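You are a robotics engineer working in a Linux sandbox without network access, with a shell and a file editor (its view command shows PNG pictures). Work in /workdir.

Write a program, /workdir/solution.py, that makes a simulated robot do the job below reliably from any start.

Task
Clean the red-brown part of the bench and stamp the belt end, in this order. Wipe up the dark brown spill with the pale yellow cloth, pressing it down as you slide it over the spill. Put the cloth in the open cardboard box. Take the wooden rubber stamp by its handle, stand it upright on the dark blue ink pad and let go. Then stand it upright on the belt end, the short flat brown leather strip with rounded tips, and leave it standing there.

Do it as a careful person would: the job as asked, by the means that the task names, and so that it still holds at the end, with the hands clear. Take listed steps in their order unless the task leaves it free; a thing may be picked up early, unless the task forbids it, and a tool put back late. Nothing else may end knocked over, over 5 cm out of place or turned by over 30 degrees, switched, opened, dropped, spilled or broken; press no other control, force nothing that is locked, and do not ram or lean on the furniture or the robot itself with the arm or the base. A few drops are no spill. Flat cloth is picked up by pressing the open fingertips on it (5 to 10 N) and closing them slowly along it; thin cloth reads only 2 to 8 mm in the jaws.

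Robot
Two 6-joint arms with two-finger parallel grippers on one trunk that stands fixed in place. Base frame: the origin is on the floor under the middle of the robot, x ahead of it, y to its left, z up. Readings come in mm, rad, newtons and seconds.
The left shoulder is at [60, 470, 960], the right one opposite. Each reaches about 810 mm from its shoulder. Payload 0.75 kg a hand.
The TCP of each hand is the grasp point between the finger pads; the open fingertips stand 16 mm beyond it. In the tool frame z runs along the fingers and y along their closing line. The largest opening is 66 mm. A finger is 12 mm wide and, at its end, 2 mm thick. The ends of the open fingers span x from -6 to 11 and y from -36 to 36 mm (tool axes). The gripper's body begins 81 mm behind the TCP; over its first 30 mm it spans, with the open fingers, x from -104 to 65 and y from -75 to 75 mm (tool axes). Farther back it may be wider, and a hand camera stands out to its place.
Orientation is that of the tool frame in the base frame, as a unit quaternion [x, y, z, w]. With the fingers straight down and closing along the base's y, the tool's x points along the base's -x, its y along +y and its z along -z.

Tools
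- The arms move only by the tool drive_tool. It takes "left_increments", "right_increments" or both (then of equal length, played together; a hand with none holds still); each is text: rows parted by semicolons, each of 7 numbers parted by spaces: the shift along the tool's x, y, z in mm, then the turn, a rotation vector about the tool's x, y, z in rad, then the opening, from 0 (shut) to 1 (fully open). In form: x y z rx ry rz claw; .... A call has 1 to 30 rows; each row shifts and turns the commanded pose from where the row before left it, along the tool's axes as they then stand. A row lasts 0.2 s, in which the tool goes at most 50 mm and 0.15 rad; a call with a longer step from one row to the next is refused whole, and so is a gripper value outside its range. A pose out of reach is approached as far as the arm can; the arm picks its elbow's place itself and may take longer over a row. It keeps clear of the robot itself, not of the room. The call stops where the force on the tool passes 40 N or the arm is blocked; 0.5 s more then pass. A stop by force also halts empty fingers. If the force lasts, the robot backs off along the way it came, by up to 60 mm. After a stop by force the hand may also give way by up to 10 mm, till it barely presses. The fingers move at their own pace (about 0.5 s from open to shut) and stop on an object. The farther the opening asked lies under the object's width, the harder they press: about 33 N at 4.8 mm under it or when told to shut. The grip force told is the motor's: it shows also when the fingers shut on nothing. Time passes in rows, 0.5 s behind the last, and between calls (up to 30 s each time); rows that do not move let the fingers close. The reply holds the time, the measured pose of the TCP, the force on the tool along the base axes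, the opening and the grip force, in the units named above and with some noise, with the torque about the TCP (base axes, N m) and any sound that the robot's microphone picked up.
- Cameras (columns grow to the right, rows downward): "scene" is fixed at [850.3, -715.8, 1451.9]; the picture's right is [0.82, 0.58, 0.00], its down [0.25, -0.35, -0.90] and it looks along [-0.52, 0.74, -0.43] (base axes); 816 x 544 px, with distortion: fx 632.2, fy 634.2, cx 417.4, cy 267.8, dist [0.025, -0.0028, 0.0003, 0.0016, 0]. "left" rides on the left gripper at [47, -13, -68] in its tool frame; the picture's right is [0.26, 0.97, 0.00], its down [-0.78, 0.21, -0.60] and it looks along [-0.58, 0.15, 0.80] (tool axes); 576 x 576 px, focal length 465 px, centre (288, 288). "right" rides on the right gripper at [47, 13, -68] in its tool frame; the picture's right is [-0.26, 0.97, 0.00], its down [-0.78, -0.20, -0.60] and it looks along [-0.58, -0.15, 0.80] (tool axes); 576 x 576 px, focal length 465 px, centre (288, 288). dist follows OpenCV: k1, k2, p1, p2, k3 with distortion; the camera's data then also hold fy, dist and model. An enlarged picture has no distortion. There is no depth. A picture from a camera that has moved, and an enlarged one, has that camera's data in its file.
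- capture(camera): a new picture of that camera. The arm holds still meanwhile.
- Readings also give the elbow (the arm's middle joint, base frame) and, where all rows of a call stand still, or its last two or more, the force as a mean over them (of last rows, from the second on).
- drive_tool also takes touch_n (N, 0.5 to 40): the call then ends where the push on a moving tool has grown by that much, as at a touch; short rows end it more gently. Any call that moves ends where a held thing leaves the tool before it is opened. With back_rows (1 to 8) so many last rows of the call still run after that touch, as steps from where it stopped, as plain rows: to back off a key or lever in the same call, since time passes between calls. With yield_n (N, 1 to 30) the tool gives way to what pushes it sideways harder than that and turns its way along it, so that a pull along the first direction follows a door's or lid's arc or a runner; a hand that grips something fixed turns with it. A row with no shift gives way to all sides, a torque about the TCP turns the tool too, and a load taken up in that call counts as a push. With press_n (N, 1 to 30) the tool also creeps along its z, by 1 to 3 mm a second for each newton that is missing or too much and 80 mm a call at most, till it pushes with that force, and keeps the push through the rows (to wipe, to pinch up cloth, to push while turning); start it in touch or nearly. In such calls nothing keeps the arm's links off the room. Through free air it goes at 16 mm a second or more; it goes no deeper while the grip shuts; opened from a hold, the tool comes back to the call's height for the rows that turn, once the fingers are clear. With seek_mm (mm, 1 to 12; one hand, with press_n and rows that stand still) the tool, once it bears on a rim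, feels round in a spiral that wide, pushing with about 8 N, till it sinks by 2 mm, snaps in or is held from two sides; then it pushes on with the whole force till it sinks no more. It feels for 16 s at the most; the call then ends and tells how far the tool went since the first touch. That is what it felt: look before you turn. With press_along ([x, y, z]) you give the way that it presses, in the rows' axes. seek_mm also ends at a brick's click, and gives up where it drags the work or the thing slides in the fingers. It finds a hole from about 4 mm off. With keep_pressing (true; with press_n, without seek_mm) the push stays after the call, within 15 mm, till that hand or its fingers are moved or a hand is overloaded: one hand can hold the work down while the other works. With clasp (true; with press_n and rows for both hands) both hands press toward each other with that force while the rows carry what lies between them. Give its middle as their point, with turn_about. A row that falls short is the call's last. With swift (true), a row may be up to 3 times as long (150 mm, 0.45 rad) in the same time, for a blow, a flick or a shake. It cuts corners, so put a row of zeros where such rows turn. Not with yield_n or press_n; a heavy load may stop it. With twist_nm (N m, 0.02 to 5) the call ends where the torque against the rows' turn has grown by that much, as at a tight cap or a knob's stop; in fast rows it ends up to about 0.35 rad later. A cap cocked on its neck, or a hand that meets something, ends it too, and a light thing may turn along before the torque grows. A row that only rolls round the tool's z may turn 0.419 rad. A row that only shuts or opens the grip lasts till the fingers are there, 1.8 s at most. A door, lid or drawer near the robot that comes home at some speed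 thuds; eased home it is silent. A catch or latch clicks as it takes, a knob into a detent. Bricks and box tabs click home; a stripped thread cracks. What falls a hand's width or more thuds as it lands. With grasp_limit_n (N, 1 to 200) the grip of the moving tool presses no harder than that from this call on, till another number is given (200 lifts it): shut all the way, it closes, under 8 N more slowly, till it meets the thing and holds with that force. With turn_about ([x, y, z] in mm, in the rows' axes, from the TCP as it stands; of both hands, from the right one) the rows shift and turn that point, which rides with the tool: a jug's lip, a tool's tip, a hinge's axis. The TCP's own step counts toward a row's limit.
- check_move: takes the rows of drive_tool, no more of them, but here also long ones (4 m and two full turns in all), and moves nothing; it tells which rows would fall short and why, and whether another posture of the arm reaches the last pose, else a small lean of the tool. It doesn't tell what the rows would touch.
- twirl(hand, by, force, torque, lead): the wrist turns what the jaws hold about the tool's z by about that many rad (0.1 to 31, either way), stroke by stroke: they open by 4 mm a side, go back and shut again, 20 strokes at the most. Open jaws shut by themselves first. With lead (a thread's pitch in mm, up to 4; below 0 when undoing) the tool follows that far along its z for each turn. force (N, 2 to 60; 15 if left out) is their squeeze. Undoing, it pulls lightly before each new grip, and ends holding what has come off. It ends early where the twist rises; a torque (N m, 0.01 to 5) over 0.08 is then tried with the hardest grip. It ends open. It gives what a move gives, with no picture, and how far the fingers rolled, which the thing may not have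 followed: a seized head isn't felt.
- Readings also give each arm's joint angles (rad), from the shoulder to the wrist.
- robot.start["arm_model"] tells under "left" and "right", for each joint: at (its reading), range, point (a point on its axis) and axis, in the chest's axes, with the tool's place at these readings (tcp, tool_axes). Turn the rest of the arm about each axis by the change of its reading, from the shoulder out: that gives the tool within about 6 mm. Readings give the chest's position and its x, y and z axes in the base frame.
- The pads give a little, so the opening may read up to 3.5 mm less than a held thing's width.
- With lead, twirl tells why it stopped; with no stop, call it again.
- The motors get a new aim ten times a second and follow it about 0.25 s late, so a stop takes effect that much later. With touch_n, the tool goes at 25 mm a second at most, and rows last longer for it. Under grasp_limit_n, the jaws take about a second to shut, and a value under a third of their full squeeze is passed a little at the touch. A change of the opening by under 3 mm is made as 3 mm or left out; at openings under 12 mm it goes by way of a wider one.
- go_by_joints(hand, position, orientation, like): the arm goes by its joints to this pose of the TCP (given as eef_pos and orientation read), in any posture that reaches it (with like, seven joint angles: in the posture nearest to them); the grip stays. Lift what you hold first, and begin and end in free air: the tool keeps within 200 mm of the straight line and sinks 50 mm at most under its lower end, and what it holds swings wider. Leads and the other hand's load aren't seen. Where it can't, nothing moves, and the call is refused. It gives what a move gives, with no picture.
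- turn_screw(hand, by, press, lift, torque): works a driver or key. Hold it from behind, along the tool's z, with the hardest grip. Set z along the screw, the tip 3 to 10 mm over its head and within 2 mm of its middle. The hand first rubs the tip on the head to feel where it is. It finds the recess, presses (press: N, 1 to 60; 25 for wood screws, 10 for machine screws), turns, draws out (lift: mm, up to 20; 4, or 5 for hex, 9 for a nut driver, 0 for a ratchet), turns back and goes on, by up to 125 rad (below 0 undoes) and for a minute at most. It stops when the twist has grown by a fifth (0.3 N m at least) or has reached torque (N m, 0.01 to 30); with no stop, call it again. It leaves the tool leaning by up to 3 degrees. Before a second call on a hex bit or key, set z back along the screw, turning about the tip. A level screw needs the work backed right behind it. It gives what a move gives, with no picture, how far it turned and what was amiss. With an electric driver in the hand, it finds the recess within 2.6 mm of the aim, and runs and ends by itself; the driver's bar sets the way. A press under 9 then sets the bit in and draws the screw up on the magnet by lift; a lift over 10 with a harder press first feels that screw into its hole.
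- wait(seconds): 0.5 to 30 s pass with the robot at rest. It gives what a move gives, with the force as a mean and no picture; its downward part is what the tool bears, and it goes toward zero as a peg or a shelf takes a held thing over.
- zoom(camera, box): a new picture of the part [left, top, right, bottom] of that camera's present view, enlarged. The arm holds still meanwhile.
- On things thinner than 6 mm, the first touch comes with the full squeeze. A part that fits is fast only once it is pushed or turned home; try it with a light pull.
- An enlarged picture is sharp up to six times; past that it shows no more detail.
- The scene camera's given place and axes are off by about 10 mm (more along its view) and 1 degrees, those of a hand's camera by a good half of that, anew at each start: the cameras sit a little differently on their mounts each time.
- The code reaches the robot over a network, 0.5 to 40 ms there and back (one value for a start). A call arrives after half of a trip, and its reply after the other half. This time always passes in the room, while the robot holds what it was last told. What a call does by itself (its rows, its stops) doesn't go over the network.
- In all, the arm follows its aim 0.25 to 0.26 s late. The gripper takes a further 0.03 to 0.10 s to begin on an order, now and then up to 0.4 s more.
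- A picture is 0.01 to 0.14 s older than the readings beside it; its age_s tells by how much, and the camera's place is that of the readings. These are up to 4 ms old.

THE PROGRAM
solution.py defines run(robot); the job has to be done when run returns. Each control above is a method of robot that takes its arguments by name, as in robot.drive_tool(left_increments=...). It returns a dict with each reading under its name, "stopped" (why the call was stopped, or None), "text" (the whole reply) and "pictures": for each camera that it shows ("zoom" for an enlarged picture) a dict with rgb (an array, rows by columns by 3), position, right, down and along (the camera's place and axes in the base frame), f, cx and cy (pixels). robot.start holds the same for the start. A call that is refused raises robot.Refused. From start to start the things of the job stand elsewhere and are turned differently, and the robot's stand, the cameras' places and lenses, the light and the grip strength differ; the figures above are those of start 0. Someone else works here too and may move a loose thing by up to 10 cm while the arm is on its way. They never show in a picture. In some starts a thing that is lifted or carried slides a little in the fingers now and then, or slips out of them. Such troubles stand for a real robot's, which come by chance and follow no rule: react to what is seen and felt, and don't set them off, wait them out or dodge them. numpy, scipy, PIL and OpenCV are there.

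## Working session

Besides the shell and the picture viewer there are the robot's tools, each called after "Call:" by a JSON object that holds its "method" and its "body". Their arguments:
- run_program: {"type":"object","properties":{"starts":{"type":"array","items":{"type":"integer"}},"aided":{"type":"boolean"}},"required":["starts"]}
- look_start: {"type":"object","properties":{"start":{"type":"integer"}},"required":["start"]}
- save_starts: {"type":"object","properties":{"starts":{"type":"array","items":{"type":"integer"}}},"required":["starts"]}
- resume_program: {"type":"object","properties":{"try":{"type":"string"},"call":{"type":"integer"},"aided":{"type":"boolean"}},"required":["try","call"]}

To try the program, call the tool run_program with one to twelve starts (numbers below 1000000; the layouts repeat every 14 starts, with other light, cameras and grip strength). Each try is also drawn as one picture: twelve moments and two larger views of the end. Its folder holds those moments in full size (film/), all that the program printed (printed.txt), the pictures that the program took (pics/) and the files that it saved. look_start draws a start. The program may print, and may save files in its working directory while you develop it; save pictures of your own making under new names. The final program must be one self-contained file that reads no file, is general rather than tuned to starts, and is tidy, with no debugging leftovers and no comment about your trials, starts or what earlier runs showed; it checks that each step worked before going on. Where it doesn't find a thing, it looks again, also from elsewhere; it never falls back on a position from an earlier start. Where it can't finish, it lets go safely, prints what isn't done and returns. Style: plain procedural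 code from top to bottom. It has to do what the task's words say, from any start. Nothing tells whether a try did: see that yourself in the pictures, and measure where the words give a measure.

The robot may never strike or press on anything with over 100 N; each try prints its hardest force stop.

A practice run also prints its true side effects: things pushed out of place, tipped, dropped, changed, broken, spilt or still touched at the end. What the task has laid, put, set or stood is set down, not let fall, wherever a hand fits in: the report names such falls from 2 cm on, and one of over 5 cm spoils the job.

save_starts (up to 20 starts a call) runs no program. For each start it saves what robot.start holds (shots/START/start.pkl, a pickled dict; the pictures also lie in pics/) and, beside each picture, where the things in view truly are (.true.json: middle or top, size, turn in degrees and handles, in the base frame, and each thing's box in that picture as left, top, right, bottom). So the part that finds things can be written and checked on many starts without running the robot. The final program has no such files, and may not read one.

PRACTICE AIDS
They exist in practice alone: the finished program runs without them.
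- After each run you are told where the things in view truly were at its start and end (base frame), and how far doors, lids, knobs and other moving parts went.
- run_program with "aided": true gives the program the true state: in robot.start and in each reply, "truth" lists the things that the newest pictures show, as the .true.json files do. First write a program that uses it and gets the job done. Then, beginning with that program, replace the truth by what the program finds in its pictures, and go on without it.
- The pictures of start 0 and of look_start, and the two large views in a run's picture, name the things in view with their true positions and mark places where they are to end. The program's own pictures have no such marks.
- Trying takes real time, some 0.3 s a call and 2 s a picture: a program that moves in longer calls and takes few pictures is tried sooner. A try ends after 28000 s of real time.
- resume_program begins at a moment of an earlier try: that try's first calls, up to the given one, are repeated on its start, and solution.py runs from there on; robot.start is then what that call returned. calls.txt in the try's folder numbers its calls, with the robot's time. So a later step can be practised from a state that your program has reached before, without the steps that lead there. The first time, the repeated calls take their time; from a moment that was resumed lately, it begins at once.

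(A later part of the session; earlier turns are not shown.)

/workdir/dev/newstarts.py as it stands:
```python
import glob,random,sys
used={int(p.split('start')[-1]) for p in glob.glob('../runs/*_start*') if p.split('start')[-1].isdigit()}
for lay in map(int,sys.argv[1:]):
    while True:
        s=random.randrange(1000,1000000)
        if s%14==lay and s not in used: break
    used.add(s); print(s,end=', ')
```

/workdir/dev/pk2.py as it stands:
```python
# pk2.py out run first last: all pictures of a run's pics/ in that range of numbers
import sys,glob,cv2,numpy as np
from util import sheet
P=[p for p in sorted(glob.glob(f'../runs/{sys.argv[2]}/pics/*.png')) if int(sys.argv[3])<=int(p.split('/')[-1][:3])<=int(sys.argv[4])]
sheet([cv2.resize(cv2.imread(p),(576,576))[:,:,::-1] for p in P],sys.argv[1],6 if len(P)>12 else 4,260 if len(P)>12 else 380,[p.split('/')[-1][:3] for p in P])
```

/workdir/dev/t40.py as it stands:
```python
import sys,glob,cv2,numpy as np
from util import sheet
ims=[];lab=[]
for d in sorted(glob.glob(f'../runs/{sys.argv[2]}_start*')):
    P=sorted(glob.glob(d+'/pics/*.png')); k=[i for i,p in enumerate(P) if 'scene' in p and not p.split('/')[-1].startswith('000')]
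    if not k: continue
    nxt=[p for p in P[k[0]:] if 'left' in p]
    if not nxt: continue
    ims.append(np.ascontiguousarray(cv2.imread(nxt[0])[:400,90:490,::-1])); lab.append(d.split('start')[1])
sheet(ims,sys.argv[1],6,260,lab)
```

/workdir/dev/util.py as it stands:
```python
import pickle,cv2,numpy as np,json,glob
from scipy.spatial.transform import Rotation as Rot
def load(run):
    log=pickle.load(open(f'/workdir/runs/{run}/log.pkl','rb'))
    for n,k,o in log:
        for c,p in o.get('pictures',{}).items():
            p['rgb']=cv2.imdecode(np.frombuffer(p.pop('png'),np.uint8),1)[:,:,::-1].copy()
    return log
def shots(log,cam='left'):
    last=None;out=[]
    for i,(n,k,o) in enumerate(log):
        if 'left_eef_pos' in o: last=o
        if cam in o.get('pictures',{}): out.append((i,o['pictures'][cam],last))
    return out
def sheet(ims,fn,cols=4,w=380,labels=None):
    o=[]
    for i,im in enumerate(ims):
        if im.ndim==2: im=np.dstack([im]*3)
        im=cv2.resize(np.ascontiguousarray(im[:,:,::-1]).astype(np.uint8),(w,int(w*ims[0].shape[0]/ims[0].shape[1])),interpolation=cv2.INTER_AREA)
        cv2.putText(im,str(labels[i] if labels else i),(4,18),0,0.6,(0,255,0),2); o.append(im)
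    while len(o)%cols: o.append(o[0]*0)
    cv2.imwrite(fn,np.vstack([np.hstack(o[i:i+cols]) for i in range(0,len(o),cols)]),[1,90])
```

```bash
cd /workdir/dev && python final.py && cp ../solution.py final_f.py; for r in ../runs/040*; do echo $r; grep -E "draped|in box|pinched|box kept|SLIP" $r/notes.txt | cut -d'|' -f1 | cut -d' ' -f3- | tail -n +3 | tr '\n' ';'; echo; done; python - <<'E'
import glob,cv2
from util import sheet
R=sorted(glob.glob('../runs/040*'))
sheet([cv2.imread(sorted(glob.glob(r+'/pics/*_zoom.png'))[-1])[:,:,::-1] for r in R],'a.jpg',4,380,[r.split('start')[1] for r in R])
E
```

```text
1388 lines; long: []
unused top: ['run']
../runs/040_start110652
draped 9 ;in box 0.12 [549.91, -75.86, 957.15] ;box kept 0.34 ;pinched [1.38, 3.15, 51.84] ;box kept 0.62 ;box kept 0.89 ;draped 0 ;in box 0.05 None ;
../runs/040_start132065
draped 0 ;in box 0.07 None ;
../runs/040_start156767
draped 15 ;in box 0.1 [470.25, 17.67, 956.06] ;box kept 0.53 ;pinched [0.79, -0.68, 36.12] ;box kept 0.45 ;draped 0 ;in box 0.0 [744.18, 257.44, 886.06] ;draped 0 ;pinched [6.11, 5.81, 1.28] ;box kept 0.65 ;draped 0 ;in box 0.0 [734.79, 259.69, 886.06] ;draped 0 ;pinched [4.32, 2.87, 1.29] ;box kept 0.99 ;draped 1 ;in box 0.12 None ;
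../runs/040_start194798
draped 0 ;in box 0.15 None ;
../runs/040_start318251
draped 0 ;in box 0.05 None ;
../runs/040_start577927
draped 8 ;in box 0.07 [448.51, 28.63, 954.79] ;box kept 0.81 ;pinched [1.62, 1.27, 37.23] ;box kept 0.44 ;box kept 0.74 ;draped 0 ;in box 0.21 None ;
../runs/040_start581309
draped 11 ;in box 0.06 [424.18, 47.43, 954.08] ;box kept 0.81 ;pinched [0.47, -0.11, 41.15] ;draped 9 ;in box 0.06 [424.47, 47.1, 954.08] ;box kept 0.9 ;pinched [0.71, -0.69, 37.51] ;draped 10 ;in box 0.05 [425.59, 48.7, 954.08] ;box kept 0.46 ;pinched [2.57, -0.0, 34.57] ;box kept 0.79 ;draped 0 ;in box 0.12 None ;
../runs/040_start598572
draped 14 ;in box 0.13 [554.8, -20.32, 954.85] ;box kept 0.15 ;pinched [-181.94, 100.17, 134.92] ;draped 12 ;in box 0.11 [551.39, -24.52, 954.85] ;box kept 0.47 ;pinched [-1.93, 0.15, 49.26] ;box kept 0.54 ;box kept 0.84 ;draped 0 ;in box 0.12 None ;
../runs/040_start61765
box kept 0.87 ;draped 0 ;in box 0.12 None ;
../runs/040_start691366
draped 13 ;in box 0.07 [468.43, 19.78, 955.42] ;box kept 0.78 ;pinched [1.01, 0.92, 34.09] ;draped 0 ;in box 0.07 None ;
../runs/040_start748715
draped 8 ;in box 0.11 [580.71, -63.84, 956.09] ;box kept 0.26 ;pinched [-1.84, -0.99, 53.47] ;box kept 0.63 ;box kept 0.88 ;draped 0 ;in box 0.15 None ;
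../runs/040_start933450
draped 0 ;in box 0.12 None ;
```

View /workdir/dev/a.jpg

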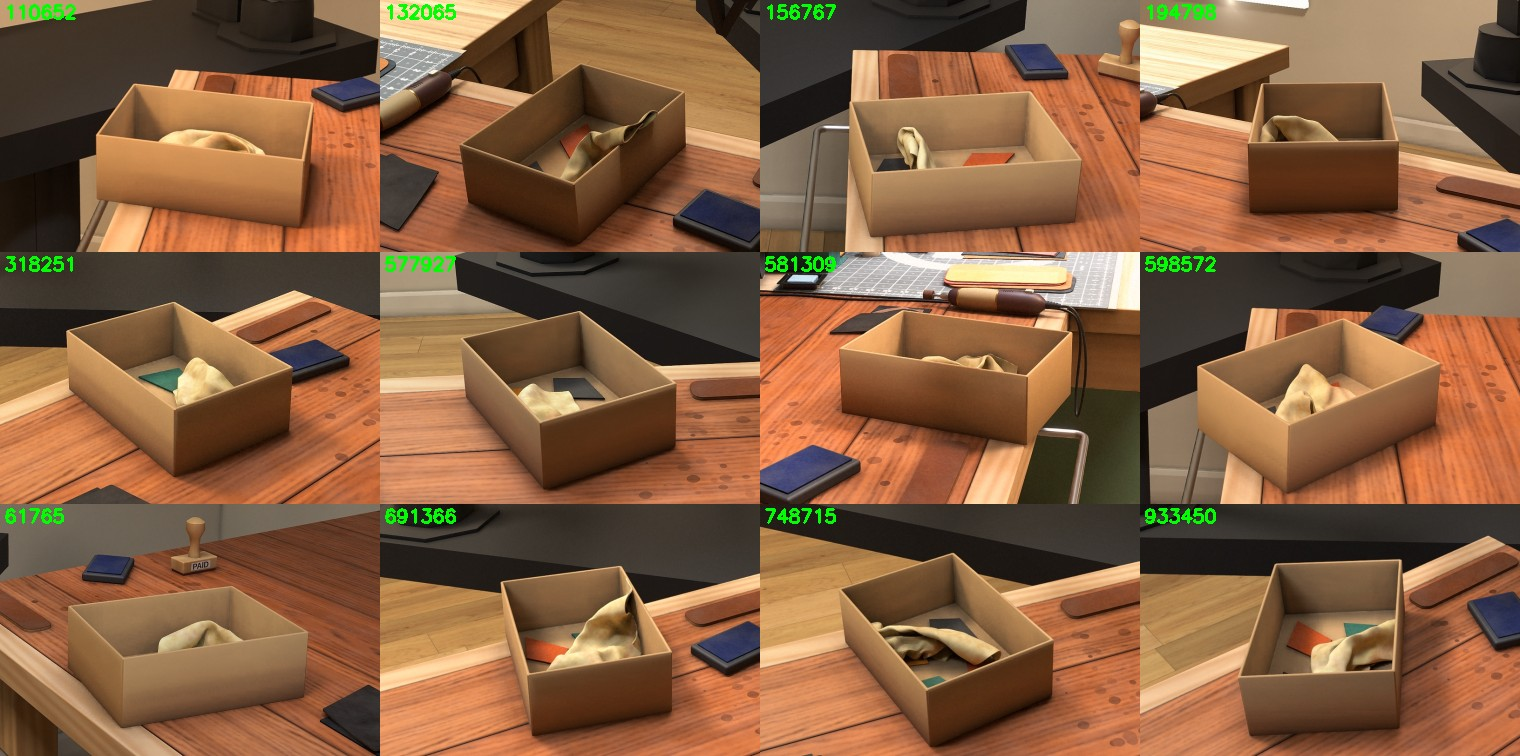

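Call:
{"method": "run_program", "body": {"starts": [848890,749533,517988,882199,59294,461277,8952,818111,540842,440981,357138,420181]}}

```text
start 848890: the program ran to its end; ended at 207 s after 123 calls; force stops 0; side effects: none; picture: runs/041_start848890/film.png
truly, at the start (base frame, mm): polishing cloth middle [736.0, 224.0, 886.0], its own corners [[636.0, 221.0, 886.0], [737.0, 128.0, 886.0], [833.0, 226.0, 888.0], [732.0, 319.0, 886.0]], 100% lying open; offcut box middle [536.0, -48.0, 920.0], turned 6.0 degrees; rubber stamp middle [542.0, 310.0, 924.0], turned 172.0 degrees; ink pad middle [452.0, 128.0, 892.0], turned 24.0 degrees; belt end blank middle [361.0, 78.0, 887.0], turned -45.0 degrees
truly, at the end (base frame, mm): polishing cloth middle [578.0, -52.0, 903.0], its own corners [[519.0, -1.0, 890.0], [585.0, -69.0, 893.0], [588.0, -36.0, 890.0], [570.0, -32.0, 892.0]], 35% lying open; offcut box middle [536.0, -48.0, 920.0], turned 6.0 degrees; rubber stamp middle [361.0, 76.0, 928.0], turned 135.0 degrees; ink pad middle [452.0, 128.0, 892.0], turned 24.0 degrees; belt end blank middle [361.0, 78.0, 887.0], turned -45.0 degrees
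truly, parts that move: sanding drum turns from 0 (shut) to 360 (open) degrees: 0 at the start, 0 to 0 on the way, 0 at the end; rotary tool switch slides from 0 (shut) to 7 (open) mm: 0 at the start, 0 to 0 on the way, 0 at the end
The job is done.

start 749533: the program ran to its end; ended at 195 s after 129 calls; force stops 0; side effects: none; picture: runs/041_start749533/film.png
truly, at the start (base frame, mm): polishing cloth middle [701.0, 259.0, 886.0], its own corners [[600.0, 256.0, 886.0], [702.0, 163.0, 886.0], [798.0, 261.0, 888.0], [697.0, 354.0, 886.0]], 100% lying open; offcut box middle [466.0, -12.0, 920.0], turned 35.0 degrees; rubber stamp middle [576.0, 348.0, 924.0], turned 41.0 degrees; ink pad middle [392.0, 206.0, 892.0], turned -70.0 degrees; belt end blank middle [325.0, 113.0, 887.0], turned -45.0 degrees; small leather offcut middle [486.0, 40.0, 890.0], turned 31.0 degrees; small leather offcut middle [412.0, -12.0, 890.0], turned 52.0 degrees
truly, at the end (base frame, mm): polishing cloth middle [496.0, 5.0, 905.0], its own corners [[474.0, 75.0, 890.0], [477.0, -23.0, 892.0], [516.0, -57.0, 896.0], [471.0, -21.0, 891.0]], 34% lying open; offcut box middle [466.0, -12.0, 920.0], turned 35.0 degrees; rubber stamp middle [326.0, 112.0, 928.0], turned 135.0 degrees; ink pad middle [392.0, 206.0, 892.0], turned -70.0 degrees; belt end blank middle [325.0, 113.0, 887.0], turned -45.0 degrees
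The job is done.

start 517988: the program ran to its end; ended at 193 s after 127 calls; force stops 0; side effects: none; picture: runs/041_start517988/film.png
truly, at the start (base frame, mm): polishing cloth middle [701.0, 259.0, 886.0], its own corners [[600.0, 256.0, 886.0], [702.0, 163.0, 886.0], [798.0, 261.0, 888.0], [697.0, 354.0, 886.0]], 100% lying open; offcut box middle [489.0, -6.0, 920.0], turned -103.0 degrees; rubber stamp middle [503.0, 394.0, 924.0], turned -25.0 degrees; ink pad middle [373.0, 225.0, 892.0], turned -72.0 degrees; belt end blank middle [325.0, 113.0, 887.0], turned -45.0 degrees; small leather offcut middle [468.0, 43.0, 890.0], turned -104.0 degrees
truly, at the end (base frame, mm): polishing cloth middle [489.0, -19.0, 907.0], its own corners [[452.0, 13.0, 890.0], [490.0, -11.0, 890.0], [544.0, -62.0, 890.0], [490.0, 11.0, 890.0]], 35% lying open; offcut box middle [489.0, -6.0, 920.0], turned -103.0 degrees; rubber stamp middle [326.0, 112.0, 928.0], turned -45.0 degrees; ink pad middle [373.0, 225.0, 892.0], turned -72.0 degrees; belt end blank middle [325.0, 113.0, 887.0], turned -45.0 degrees; small leather offcut middle [468.0, 43.0, 890.0], turned -104.0 degrees
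truly, parts that move: rotary tool switch slides from 0 (shut) to 7 (open) mm: 0 at the start, 0 to 0 on the way, 0 at the end
The job is done.

start 882199: the program ran to its end; ended at 207 s after 125 calls; force stops 0; side effects: none; picture: runs/041_start882199/film.png
truly, at the start (base frame, mm): polishing cloth middle [701.0, 259.0, 886.0], its own corners [[600.0, 256.0, 886.0], [702.0, 163.0, 886.0], [798.0, 261.0, 888.0], [697.0, 354.0, 886.0]], 100% lying open; offcut box middle [549.0, -21.0, 920.0], turned 38.0 degrees; rubber stamp middle [576.0, 297.0, 924.0], turned 156.0 degrees; ink pad middle [445.0, 124.0, 892.0], turned -56.0 degrees; belt end blank middle [325.0, 113.0, 887.0], turned -45.0 degrees; small leather offcut middle [495.0, -23.0, 890.0], turned 54.0 degrees
truly, at the end (base frame, mm): polishing cloth middle [566.0, 5.0, 904.0], its own corners [[555.0, 45.0, 892.0], [583.0, -19.0, 890.0], [588.0, -21.0, 892.0], [561.0, 46.0, 892.0]], 34% lying open; offcut box middle [549.0, -21.0, 920.0], turned 37.0 degrees; rubber stamp middle [325.0, 111.0, 928.0], turned 135.0 degrees; ink pad middle [445.0, 124.0, 892.0], turned -56.0 degrees; belt end blank middle [325.0, 113.0, 887.0], turned -45.0 degrees
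truly, parts that move: sanding drum turns from 0 (shut) to 360 (open) degrees: 0 at the start, 0 to 0 on the way, 0 at the end; rotary tool switch slides from 0 (shut) to 7 (open) mm: 0 at the start, 0 to 0 on the way, 0 at the end
The job is done.

start 59294: the program ran to its end; ended at 197 s after 124 calls; force stops 0; side effects: none; picture: runs/041_start59294/film.png
truly, at the start (base frame, mm): polishing cloth middle [701.0, 259.0, 886.0], its own corners [[600.0, 256.0, 886.0], [702.0, 163.0, 886.0], [798.0, 261.0, 888.0], [697.0, 354.0, 886.0]], 100% lying open; offcut box middle [515.0, -28.0, 920.0], turned 33.0 degrees; rubber stamp middle [549.0, 356.0, 924.0], turned -73.0 degrees; ink pad middle [432.0, 125.0, 892.0], turned -35.0 degrees; belt end blank middle [325.0, 113.0, 887.0], turned -45.0 degrees
truly, at the end (base frame, mm): polishing cloth middle [534.0, -13.0, 908.0], its own corners [[472.0, 15.0, 890.0], [545.0, -24.0, 890.0], [574.0, -63.0, 892.0], [510.0, 4.0, 890.0]], 29% lying open; offcut box middle [515.0, -28.0, 920.0], turned 32.0 degrees; rubber stamp middle [325.0, 112.0, 928.0], turned -45.0 degrees; ink pad middle [432.0, 125.0, 892.0], turned -35.0 degrees; belt end blank middle [325.0, 113.0, 887.0], turned -45.0 degrees
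truly, parts that move: sanding drum turns from 0 (shut) to 360 (open) degrees: 0 at the start, 0 to 0 on the way, 0 at the end; rotary tool switch slides from 0 (shut) to 7 (open) mm: 0 at the start, 0 to 0 on the way, 0 at the end
The job is done.

start 461277: the program ran to its end; ended at 194 s after 129 calls; force stops 0; side effects: none; picture: runs/041_start461277/film.png
truly, at the start (base frame, mm): polishing cloth middle [701.0, 259.0, 886.0], its own corners [[600.0, 256.0, 886.0], [702.0, 163.0, 886.0], [798.0, 261.0, 888.0], [697.0, 354.0, 886.0]], 100% lying open; offcut box middle [559.0, -85.0, 920.0], turned 132.0 degrees; rubber stamp middle [539.0, 410.0, 924.0], turned 146.0 degrees; ink pad middle [448.0, 107.0, 892.0], turned 138.0 degrees; belt end blank middle [325.0, 113.0, 887.0], turned -45.0 degrees
truly, at the end (base frame, mm): offcut box middle [559.0, -85.0, 920.0], turned 132.0 degrees; rubber stamp middle [325.0, 113.0, 928.0], turned 135.0 degrees; ink pad middle [448.0, 107.0, 892.0], turned 138.0 degrees; belt end blank middle [325.0, 113.0, 887.0], turned -45.0 degrees
truly, parts that move: sanding drum turns from 0 (shut) to 360 (open) degrees: 0 at the start, 0 to 0 on the way, 0 at the end; rotary tool switch slides from 0 (shut) to 7 (open) mm: 0 at the start, 0 to 0 on the way, 0 at the end
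The job is done.

start 8952: the program ran to its end; ended at 199 s after 125 calls; force stops 0; side effects: none; picture: runs/041_start8952/film.png
truly, at the start (base frame, mm): polishing cloth middle [701.0, 259.0, 886.0], its own corners [[600.0, 256.0, 886.0], [702.0, 163.0, 886.0], [798.0, 261.0, 888.0], [697.0, 354.0, 886.0]], 100% lying open; offcut box middle [512.0, -76.0, 920.0], turned -51.0 degrees; rubber stamp middle [515.0, 364.0, 924.0], turned -60.0 degrees; ink pad middle [413.0, 264.0, 892.0], turned 123.0 degrees; belt end blank middle [325.0, 113.0, 887.0], turned -45.0 degrees; small leather offcut middle [508.0, -22.0, 890.0], turned -34.0 degrees
truly, at the end (base frame, mm): polishing cloth middle [496.0, -58.0, 903.0], its own corners [[463.0, 6.0, 890.0], [486.0, -60.0, 892.0], [545.0, -85.0, 892.0], [486.0, -10.0, 893.0]], 30% lying open; offcut box middle [512.0, -76.0, 920.0], turned -51.0 degrees; rubber stamp middle [325.0, 112.0, 928.0], turned -45.0 degrees; ink pad middle [413.0, 265.0, 892.0], turned 123.0 degrees; belt end blank middle [325.0, 113.0, 887.0], turned -45.0 degrees
truly, parts that move: sanding drum turns from 0 (shut) to 360 (open) degrees: 0 at the start, 0 to 0 on the way, 0 at the end; rotary tool switch slides from 0 (shut) to 7 (open) mm: 0 at the start, 0 to 0 on the way, 0 at the end
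The job is done.

start 818111: the program ran to its end; ended at 200 s after 126 calls; force stops 0; side effects: none; picture: runs/041_start818111/film.png
truly, at the start (base frame, mm): polishing cloth middle [701.0, 259.0, 886.0], its own corners [[600.0, 256.0, 886.0], [702.0, 163.0, 886.0], [798.0, 261.0, 888.0], [697.0, 354.0, 886.0]], 100% lying open; offcut box middle [510.0, -6.0, 920.0], turned -109.0 degrees; rubber stamp middle [564.0, 316.0, 924.0], turned -73.0 degrees; ink pad middle [394.0, 258.0, 892.0], turned -69.0 degrees; belt end blank middle [325.0, 113.0, 887.0], turned -45.0 degrees; small leather offcut middle [495.0, 45.0, 890.0], turned -111.0 degrees; small leather offcut middle [554.0, 25.0, 890.0], turned -93.0 degrees
truly, at the end (base frame, mm): polishing cloth middle [514.0, -36.0, 907.0], its own corners [[528.0, 15.0, 890.0], [501.0, -16.0, 890.0], [487.0, -76.0, 895.0], [522.0, -17.0, 893.0]], 31% lying open; offcut box middle [510.0, -6.0, 920.0], turned -109.0 degrees; rubber stamp middle [325.0, 115.0, 928.0], turned -45.0 degrees; ink pad middle [394.0, 258.0, 892.0], turned -69.0 degrees; belt end blank middle [325.0, 113.0, 887.0], turned -45.0 degrees; small leather offcut middle [495.0, 45.0, 890.0], turned -111.0 degrees
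truly, parts that move: sanding drum turns from 0 (shut) to 360 (open) degrees: 0 at the start, 0 to 0 on the way, 0 at the end
The job is done.

start 540842: the program ran to its end; ended at 195 s after 126 calls; force stops 0; side effects: none; picture: runs/041_start540842/film.png
truly, at the start (base frame, mm): polishing cloth middle [701.0, 259.0, 886.0], its own corners [[600.0, 256.0, 886.0], [702.0, 163.0, 886.0], [798.0, 261.0, 888.0], [697.0, 354.0, 886.0]], 100% lying open; offcut box middle [535.0, -30.0, 920.0], turned -48.0 degrees; rubber stamp middle [511.0, 346.0, 924.0], turned 128.0 degrees; ink pad middle [371.0, 205.0, 892.0], turned -115.0 degrees; belt end blank middle [325.0, 113.0, 887.0], turned -45.0 degrees; small leather offcut middle [529.0, 23.0, 890.0], turned -31.0 degrees; small leather offcut middle [483.0, -18.0, 890.0], turned -50.0 degrees
truly, at the end (base frame, mm): polishing cloth middle [532.0, -28.0, 907.0], its own corners [[481.0, 29.0, 890.0], [537.0, -46.0, 890.0], [594.0, -20.0, 893.0], [532.0, -9.0, 890.0]], 38% lying open; offcut box middle [535.0, -30.0, 920.0], turned -48.0 degrees; rubber stamp middle [327.0, 113.0, 928.0], turned 135.0 degrees; ink pad middle [371.0, 205.0, 892.0], turned -115.0 degrees; belt end blank middle [325.0, 113.0, 887.0], turned -45.0 degrees
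truly, parts that move: sanding drum turns from 0 (shut) to 360 (open) degrees: 0 at the start, 0 to 0 on the way, 0 at the end; rotary tool switch slides from 0 (shut) to 7 (open) mm: 0 at the start, 0 to 0 on the way, 0 at the end
The job is done.

start 440981: the program ran to its end; ended at 200 s after 126 calls; force stops 0; side effects: none; picture: runs/041_start440981/film.png
truly, at the start (base frame, mm): polishing cloth middle [701.0, 259.0, 886.0], its own corners [[600.0, 256.0, 886.0], [702.0, 163.0, 886.0], [798.0, 261.0, 888.0], [697.0, 354.0, 886.0]], 100% lying open; offcut box middle [523.0, -23.0, 920.0], turned -125.0 degrees; rubber stamp middle [506.0, 342.0, 924.0], turned -166.0 degrees; ink pad middle [409.0, 283.0, 892.0], turned 142.0 degrees; belt end blank middle [325.0, 113.0, 887.0], turned -45.0 degrees; small leather offcut middle [523.0, 31.0, 890.0], turned -127.0 degrees
truly, at the end (base frame, mm): polishing cloth middle [509.0, -52.0, 908.0], its own corners [[483.0, -9.0, 891.0], [512.0, -69.0, 892.0], [561.0, -39.0, 890.0], [505.0, -26.0, 890.0]], 28% lying open; offcut box middle [523.0, -23.0, 920.0], turned -126.0 degrees; rubber stamp middle [325.0, 116.0, 928.0], turned -45.0 degrees; ink pad middle [409.0, 283.0, 892.0], turned 142.0 degrees; belt end blank middle [325.0, 113.0, 887.0], turned -45.0 degrees
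truly, parts that move: sanding drum turns from 0 (shut) to 360 (open) degrees: 0 at the start, 0 to 0 on the way, 0 at the end; rotary tool switch slides from 0 (shut) to 7 (open) mm: 0 at the start, 0 to 0 on the way, 0 at the end
The job is done.

start 357138: the program ran to its end; ended at 198 s after 127 calls; force stops 0; side effects: none; picture: runs/041_start357138/film.png
truly, at the start (base frame, mm): polishing cloth middle [736.0, 224.0, 886.0], its own corners [[636.0, 221.0, 886.0], [737.0, 128.0, 886.0], [833.0, 226.0, 888.0], [732.0, 319.0, 886.0]], 100% lying open; offcut box middle [605.0, -55.0, 920.0], turned 55.0 degrees; rubber stamp middle [547.0, 354.0, 924.0], turned -154.0 degrees; ink pad middle [441.0, 130.0, 892.0], turned -35.0 degrees; belt end blank middle [361.0, 78.0, 887.0], turned -45.0 degrees
truly, at the end (base frame, mm): polishing cloth middle [590.0, -91.0, 903.0], its own corners [[541.0, -52.0, 890.0], [546.0, -121.0, 893.0], [603.0, -139.0, 895.0], [581.0, -88.0, 892.0]], 34% lying open; offcut box middle [605.0, -55.0, 920.0], turned 55.0 degrees; rubber stamp middle [360.0, 79.0, 928.0], turned -45.0 degrees; ink pad middle [441.0, 130.0, 892.0], turned -35.0 degrees; belt end blank middle [361.0, 78.0, 887.0], turned -45.0 degrees
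truly, parts that move: sanding drum turns from 0 (shut) to 360 (open) degrees: 0 at the start, 0 to 0 on the way, 0 at the end; rotary tool switch slides from 0 (shut) to 7 (open) mm: 0 at the start, 0 to 0 on the way, 0 at the end
The job is done.

start 420181: the program ran to its end; ended at 205 s after 130 calls; force stops 0; side effects: none; picture: runs/041_start420181/film.png
truly, at the start (base frame, mm): polishing cloth middle [736.0, 224.0, 886.0], its own corners [[636.0, 221.0, 886.0], [737.0, 128.0, 886.0], [833.0, 226.0, 888.0], [732.0, 319.0, 886.0]], 100% lying open; offcut box middle [558.0, -35.0, 920.0], turned -39.0 degrees; rubber stamp middle [504.0, 251.0, 924.0], turned -132.0 degrees; ink pad middle [448.0, 120.0, 892.0], turned 117.0 degrees; belt end blank middle [361.0, 78.0, 887.0], turned -45.0 degrees; small leather offcut middle [543.0, 17.0, 890.0], turned -22.0 degrees; small leather offcut middle [504.0, -31.0, 890.0], turned -41.0 degrees
truly, at the end (base frame, mm): polishing cloth middle [539.0, -6.0, 910.0], its own corners [[501.0, 26.0, 890.0], [536.0, -51.0, 893.0], [560.0, 15.0, 895.0], [497.0, -26.0, 895.0]], 31% lying open; offcut box middle [558.0, -35.0, 920.0], turned -39.0 degrees; rubber stamp middle [360.0, 78.0, 928.0], turned -44.0 degrees; ink pad middle [448.0, 120.0, 892.0], turned 117.0 degrees; belt end blank middle [361.0, 78.0, 887.0], turned -45.0 degrees
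truly, parts that move: sanding drum turns from 0 (shut) to 360 (open) degrees: 0 at the start, 0 to 0 on the way, 0 at the end; rotary tool switch slides from 0 (shut) to 7 (open) mm: 0 at the start, 0 to 0 on the way, 0 at the end
The job is done.
```

```bash
cd /workdir/dev; cmp ../solution.py final_f.py && echo same; cat chk2.py; python chk2.py a.jpg 041_start848890 041_start749533 041_start517988 041_start882199; python chk2.py b.jpg 041_start59294 041_start461277 041_start8952 041_start818111; python chk2.py c.jpg 041_start540842 041_start440981 041_start357138 041_start420181; python t40.py d.jpg 041
```

```text
same
# chk2.py runs...: from pics/ and film/ only: bench before / after (scene), stamp on pad, stamp on belt
import sys,glob,json,cv2,numpy as np
from util import sheet
ims=[];lab=[]
rd=lambda f:cv2.imread(f)[:,:,::-1]
for run in sys.argv[2:]:
    d=f'../runs/{run}'; F=sorted(glob.glob(d+'/film/*.png')); c=json.load(open(d+'/pics/000_scene.json'))
    c=c.get('camera',c)
    a,b=rd(F[0]),rd(F[-1]); s=a.shape[1]/816
    p=np.array([520,230,885.])-c['position']; z=p@c['along']; u=(c['cx']+c['f']*(p@c['right'])/z)*s; v=(c['cy']+c['f']*(p@c['down'])/z)*s; h=int(95*s)
    u=int(np.clip(u,h,a.shape[1]-h)); v=int(np.clip(v,h,a.shape[0]-h))
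    P=sorted(glob.glob(d+'/pics/*_left.png'))
    ims+=[x[v-h:v+h,u-h:u+h] for x in (a,b)]+[rd(P[i])[:330,125:455] for i in (-8,-1)]; lab+=[run[9:]]*4
sheet([np.ascontiguousarray(i) for i in ims],sys.argv[1],4,320,lab)
```

View /workdir/dev/a.jpg

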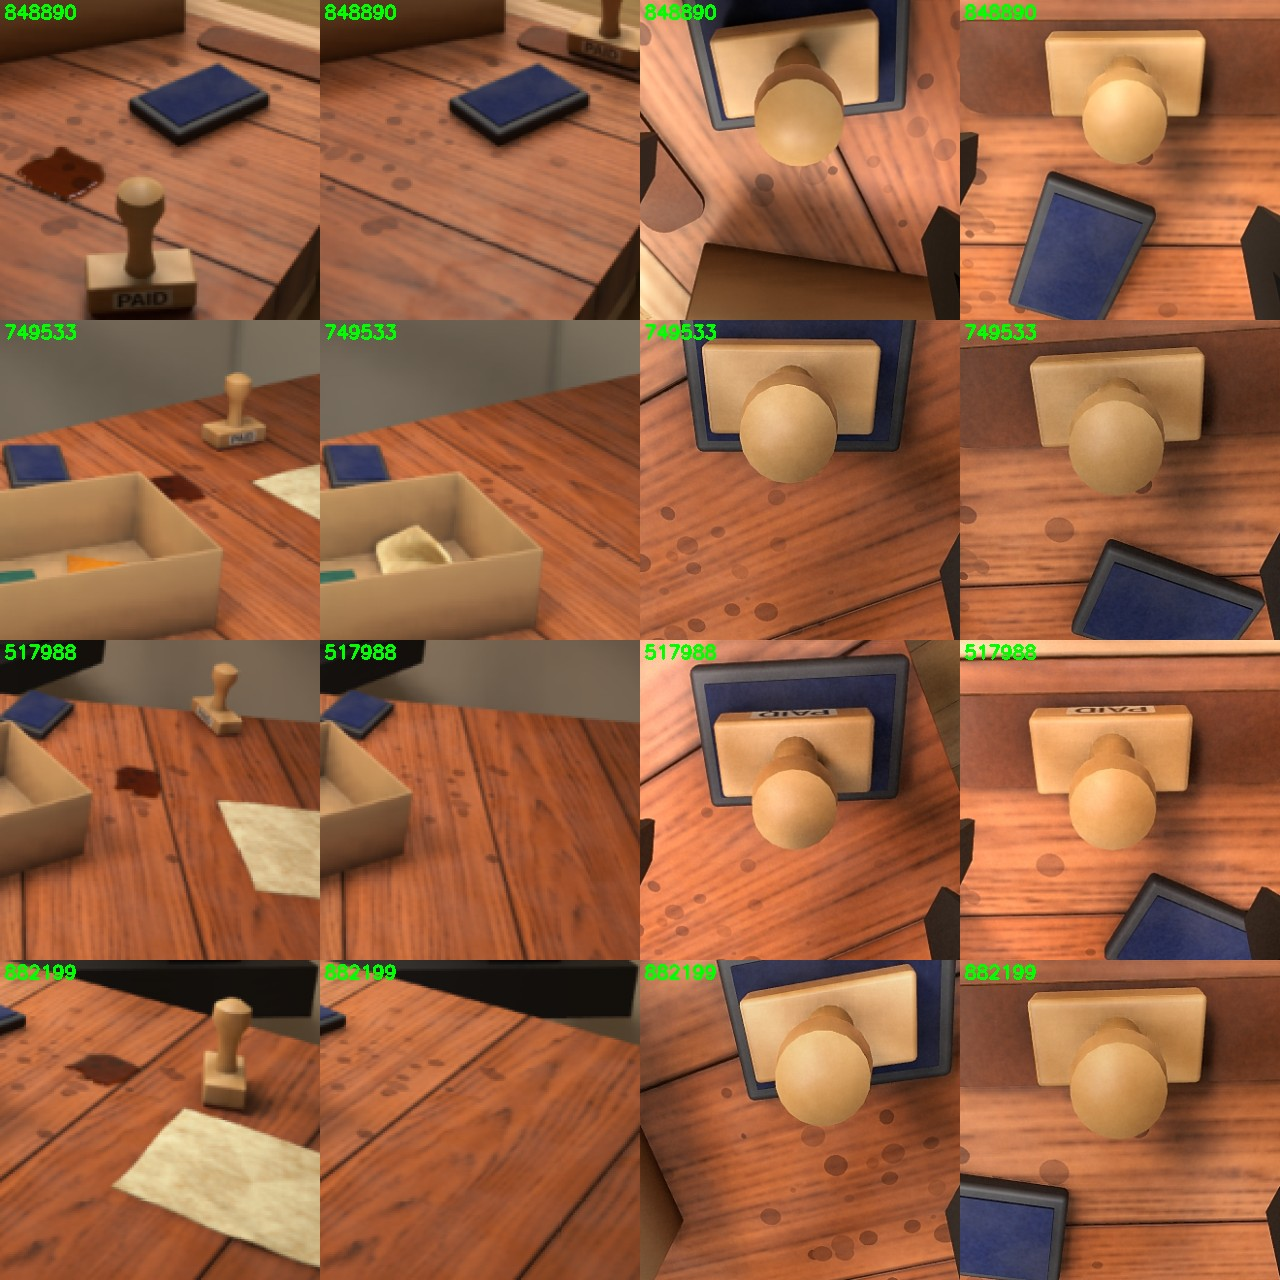

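View /workdir/dev/b.jpg

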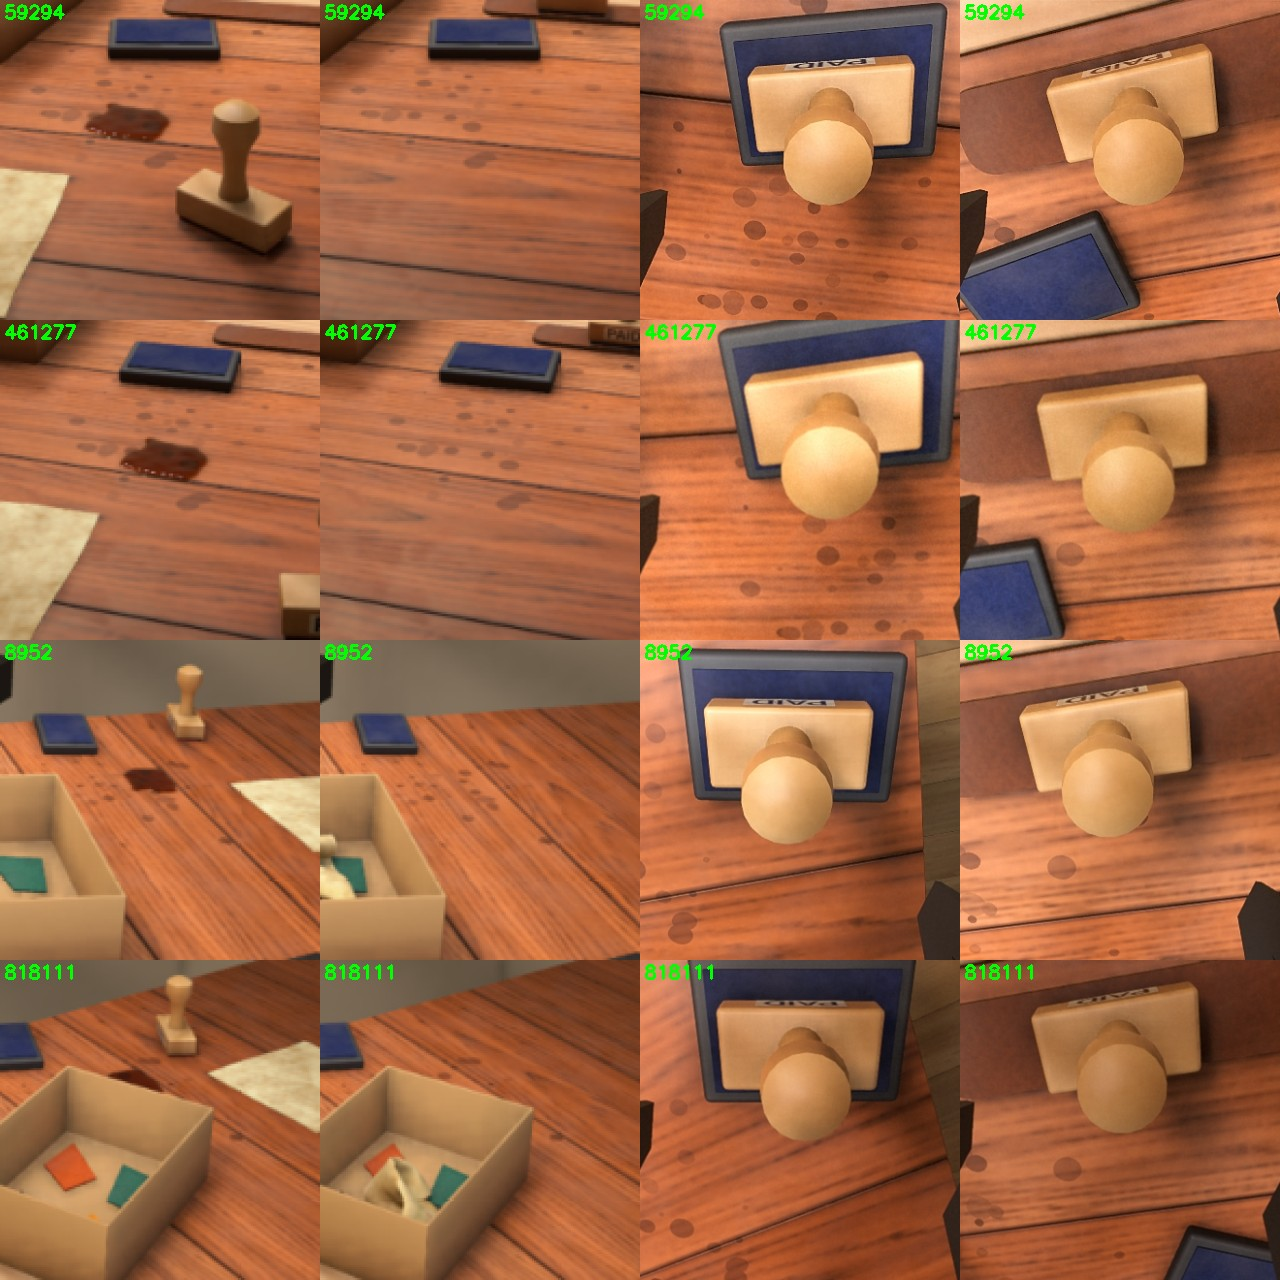

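View /workdir/dev/c.jpg

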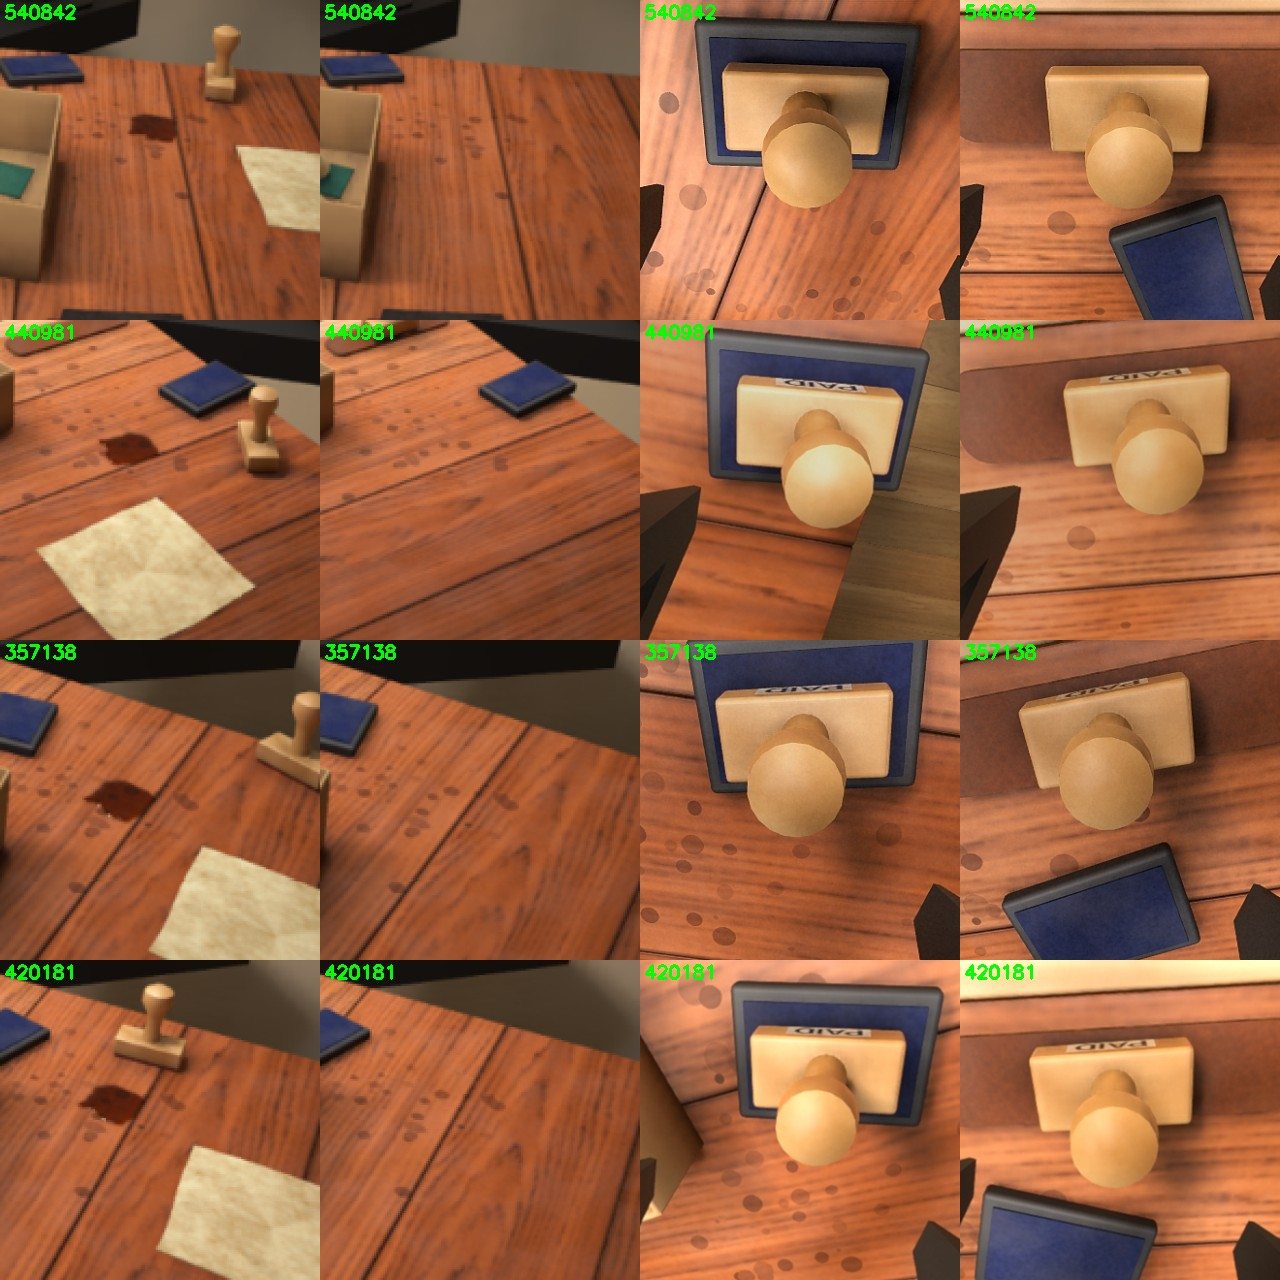

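View /workdir/dev/d.jpg

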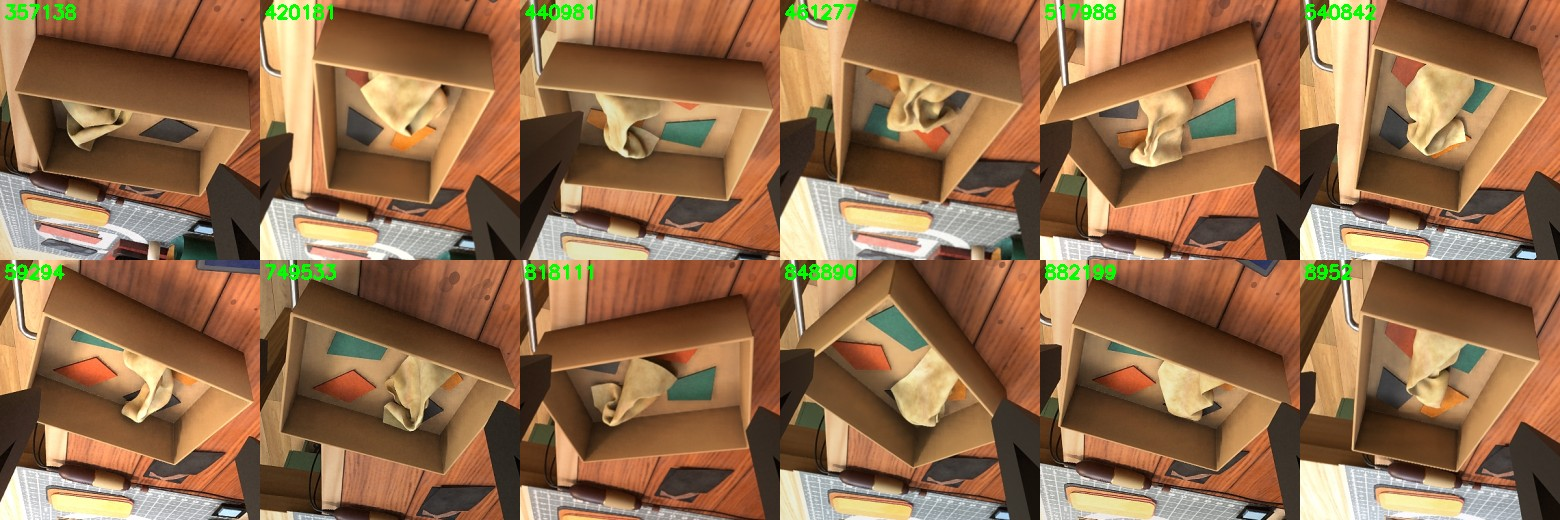

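```bash
cd /workdir/dev; python newstarts.py 0 2 3 5 7 9 10 11 12; python pk2.py a.jpg 041_start818111 66 106
```

```text
523082, 975186, 515875, 838101, 365757, 118463, 825366, 94987, 268532, 
```

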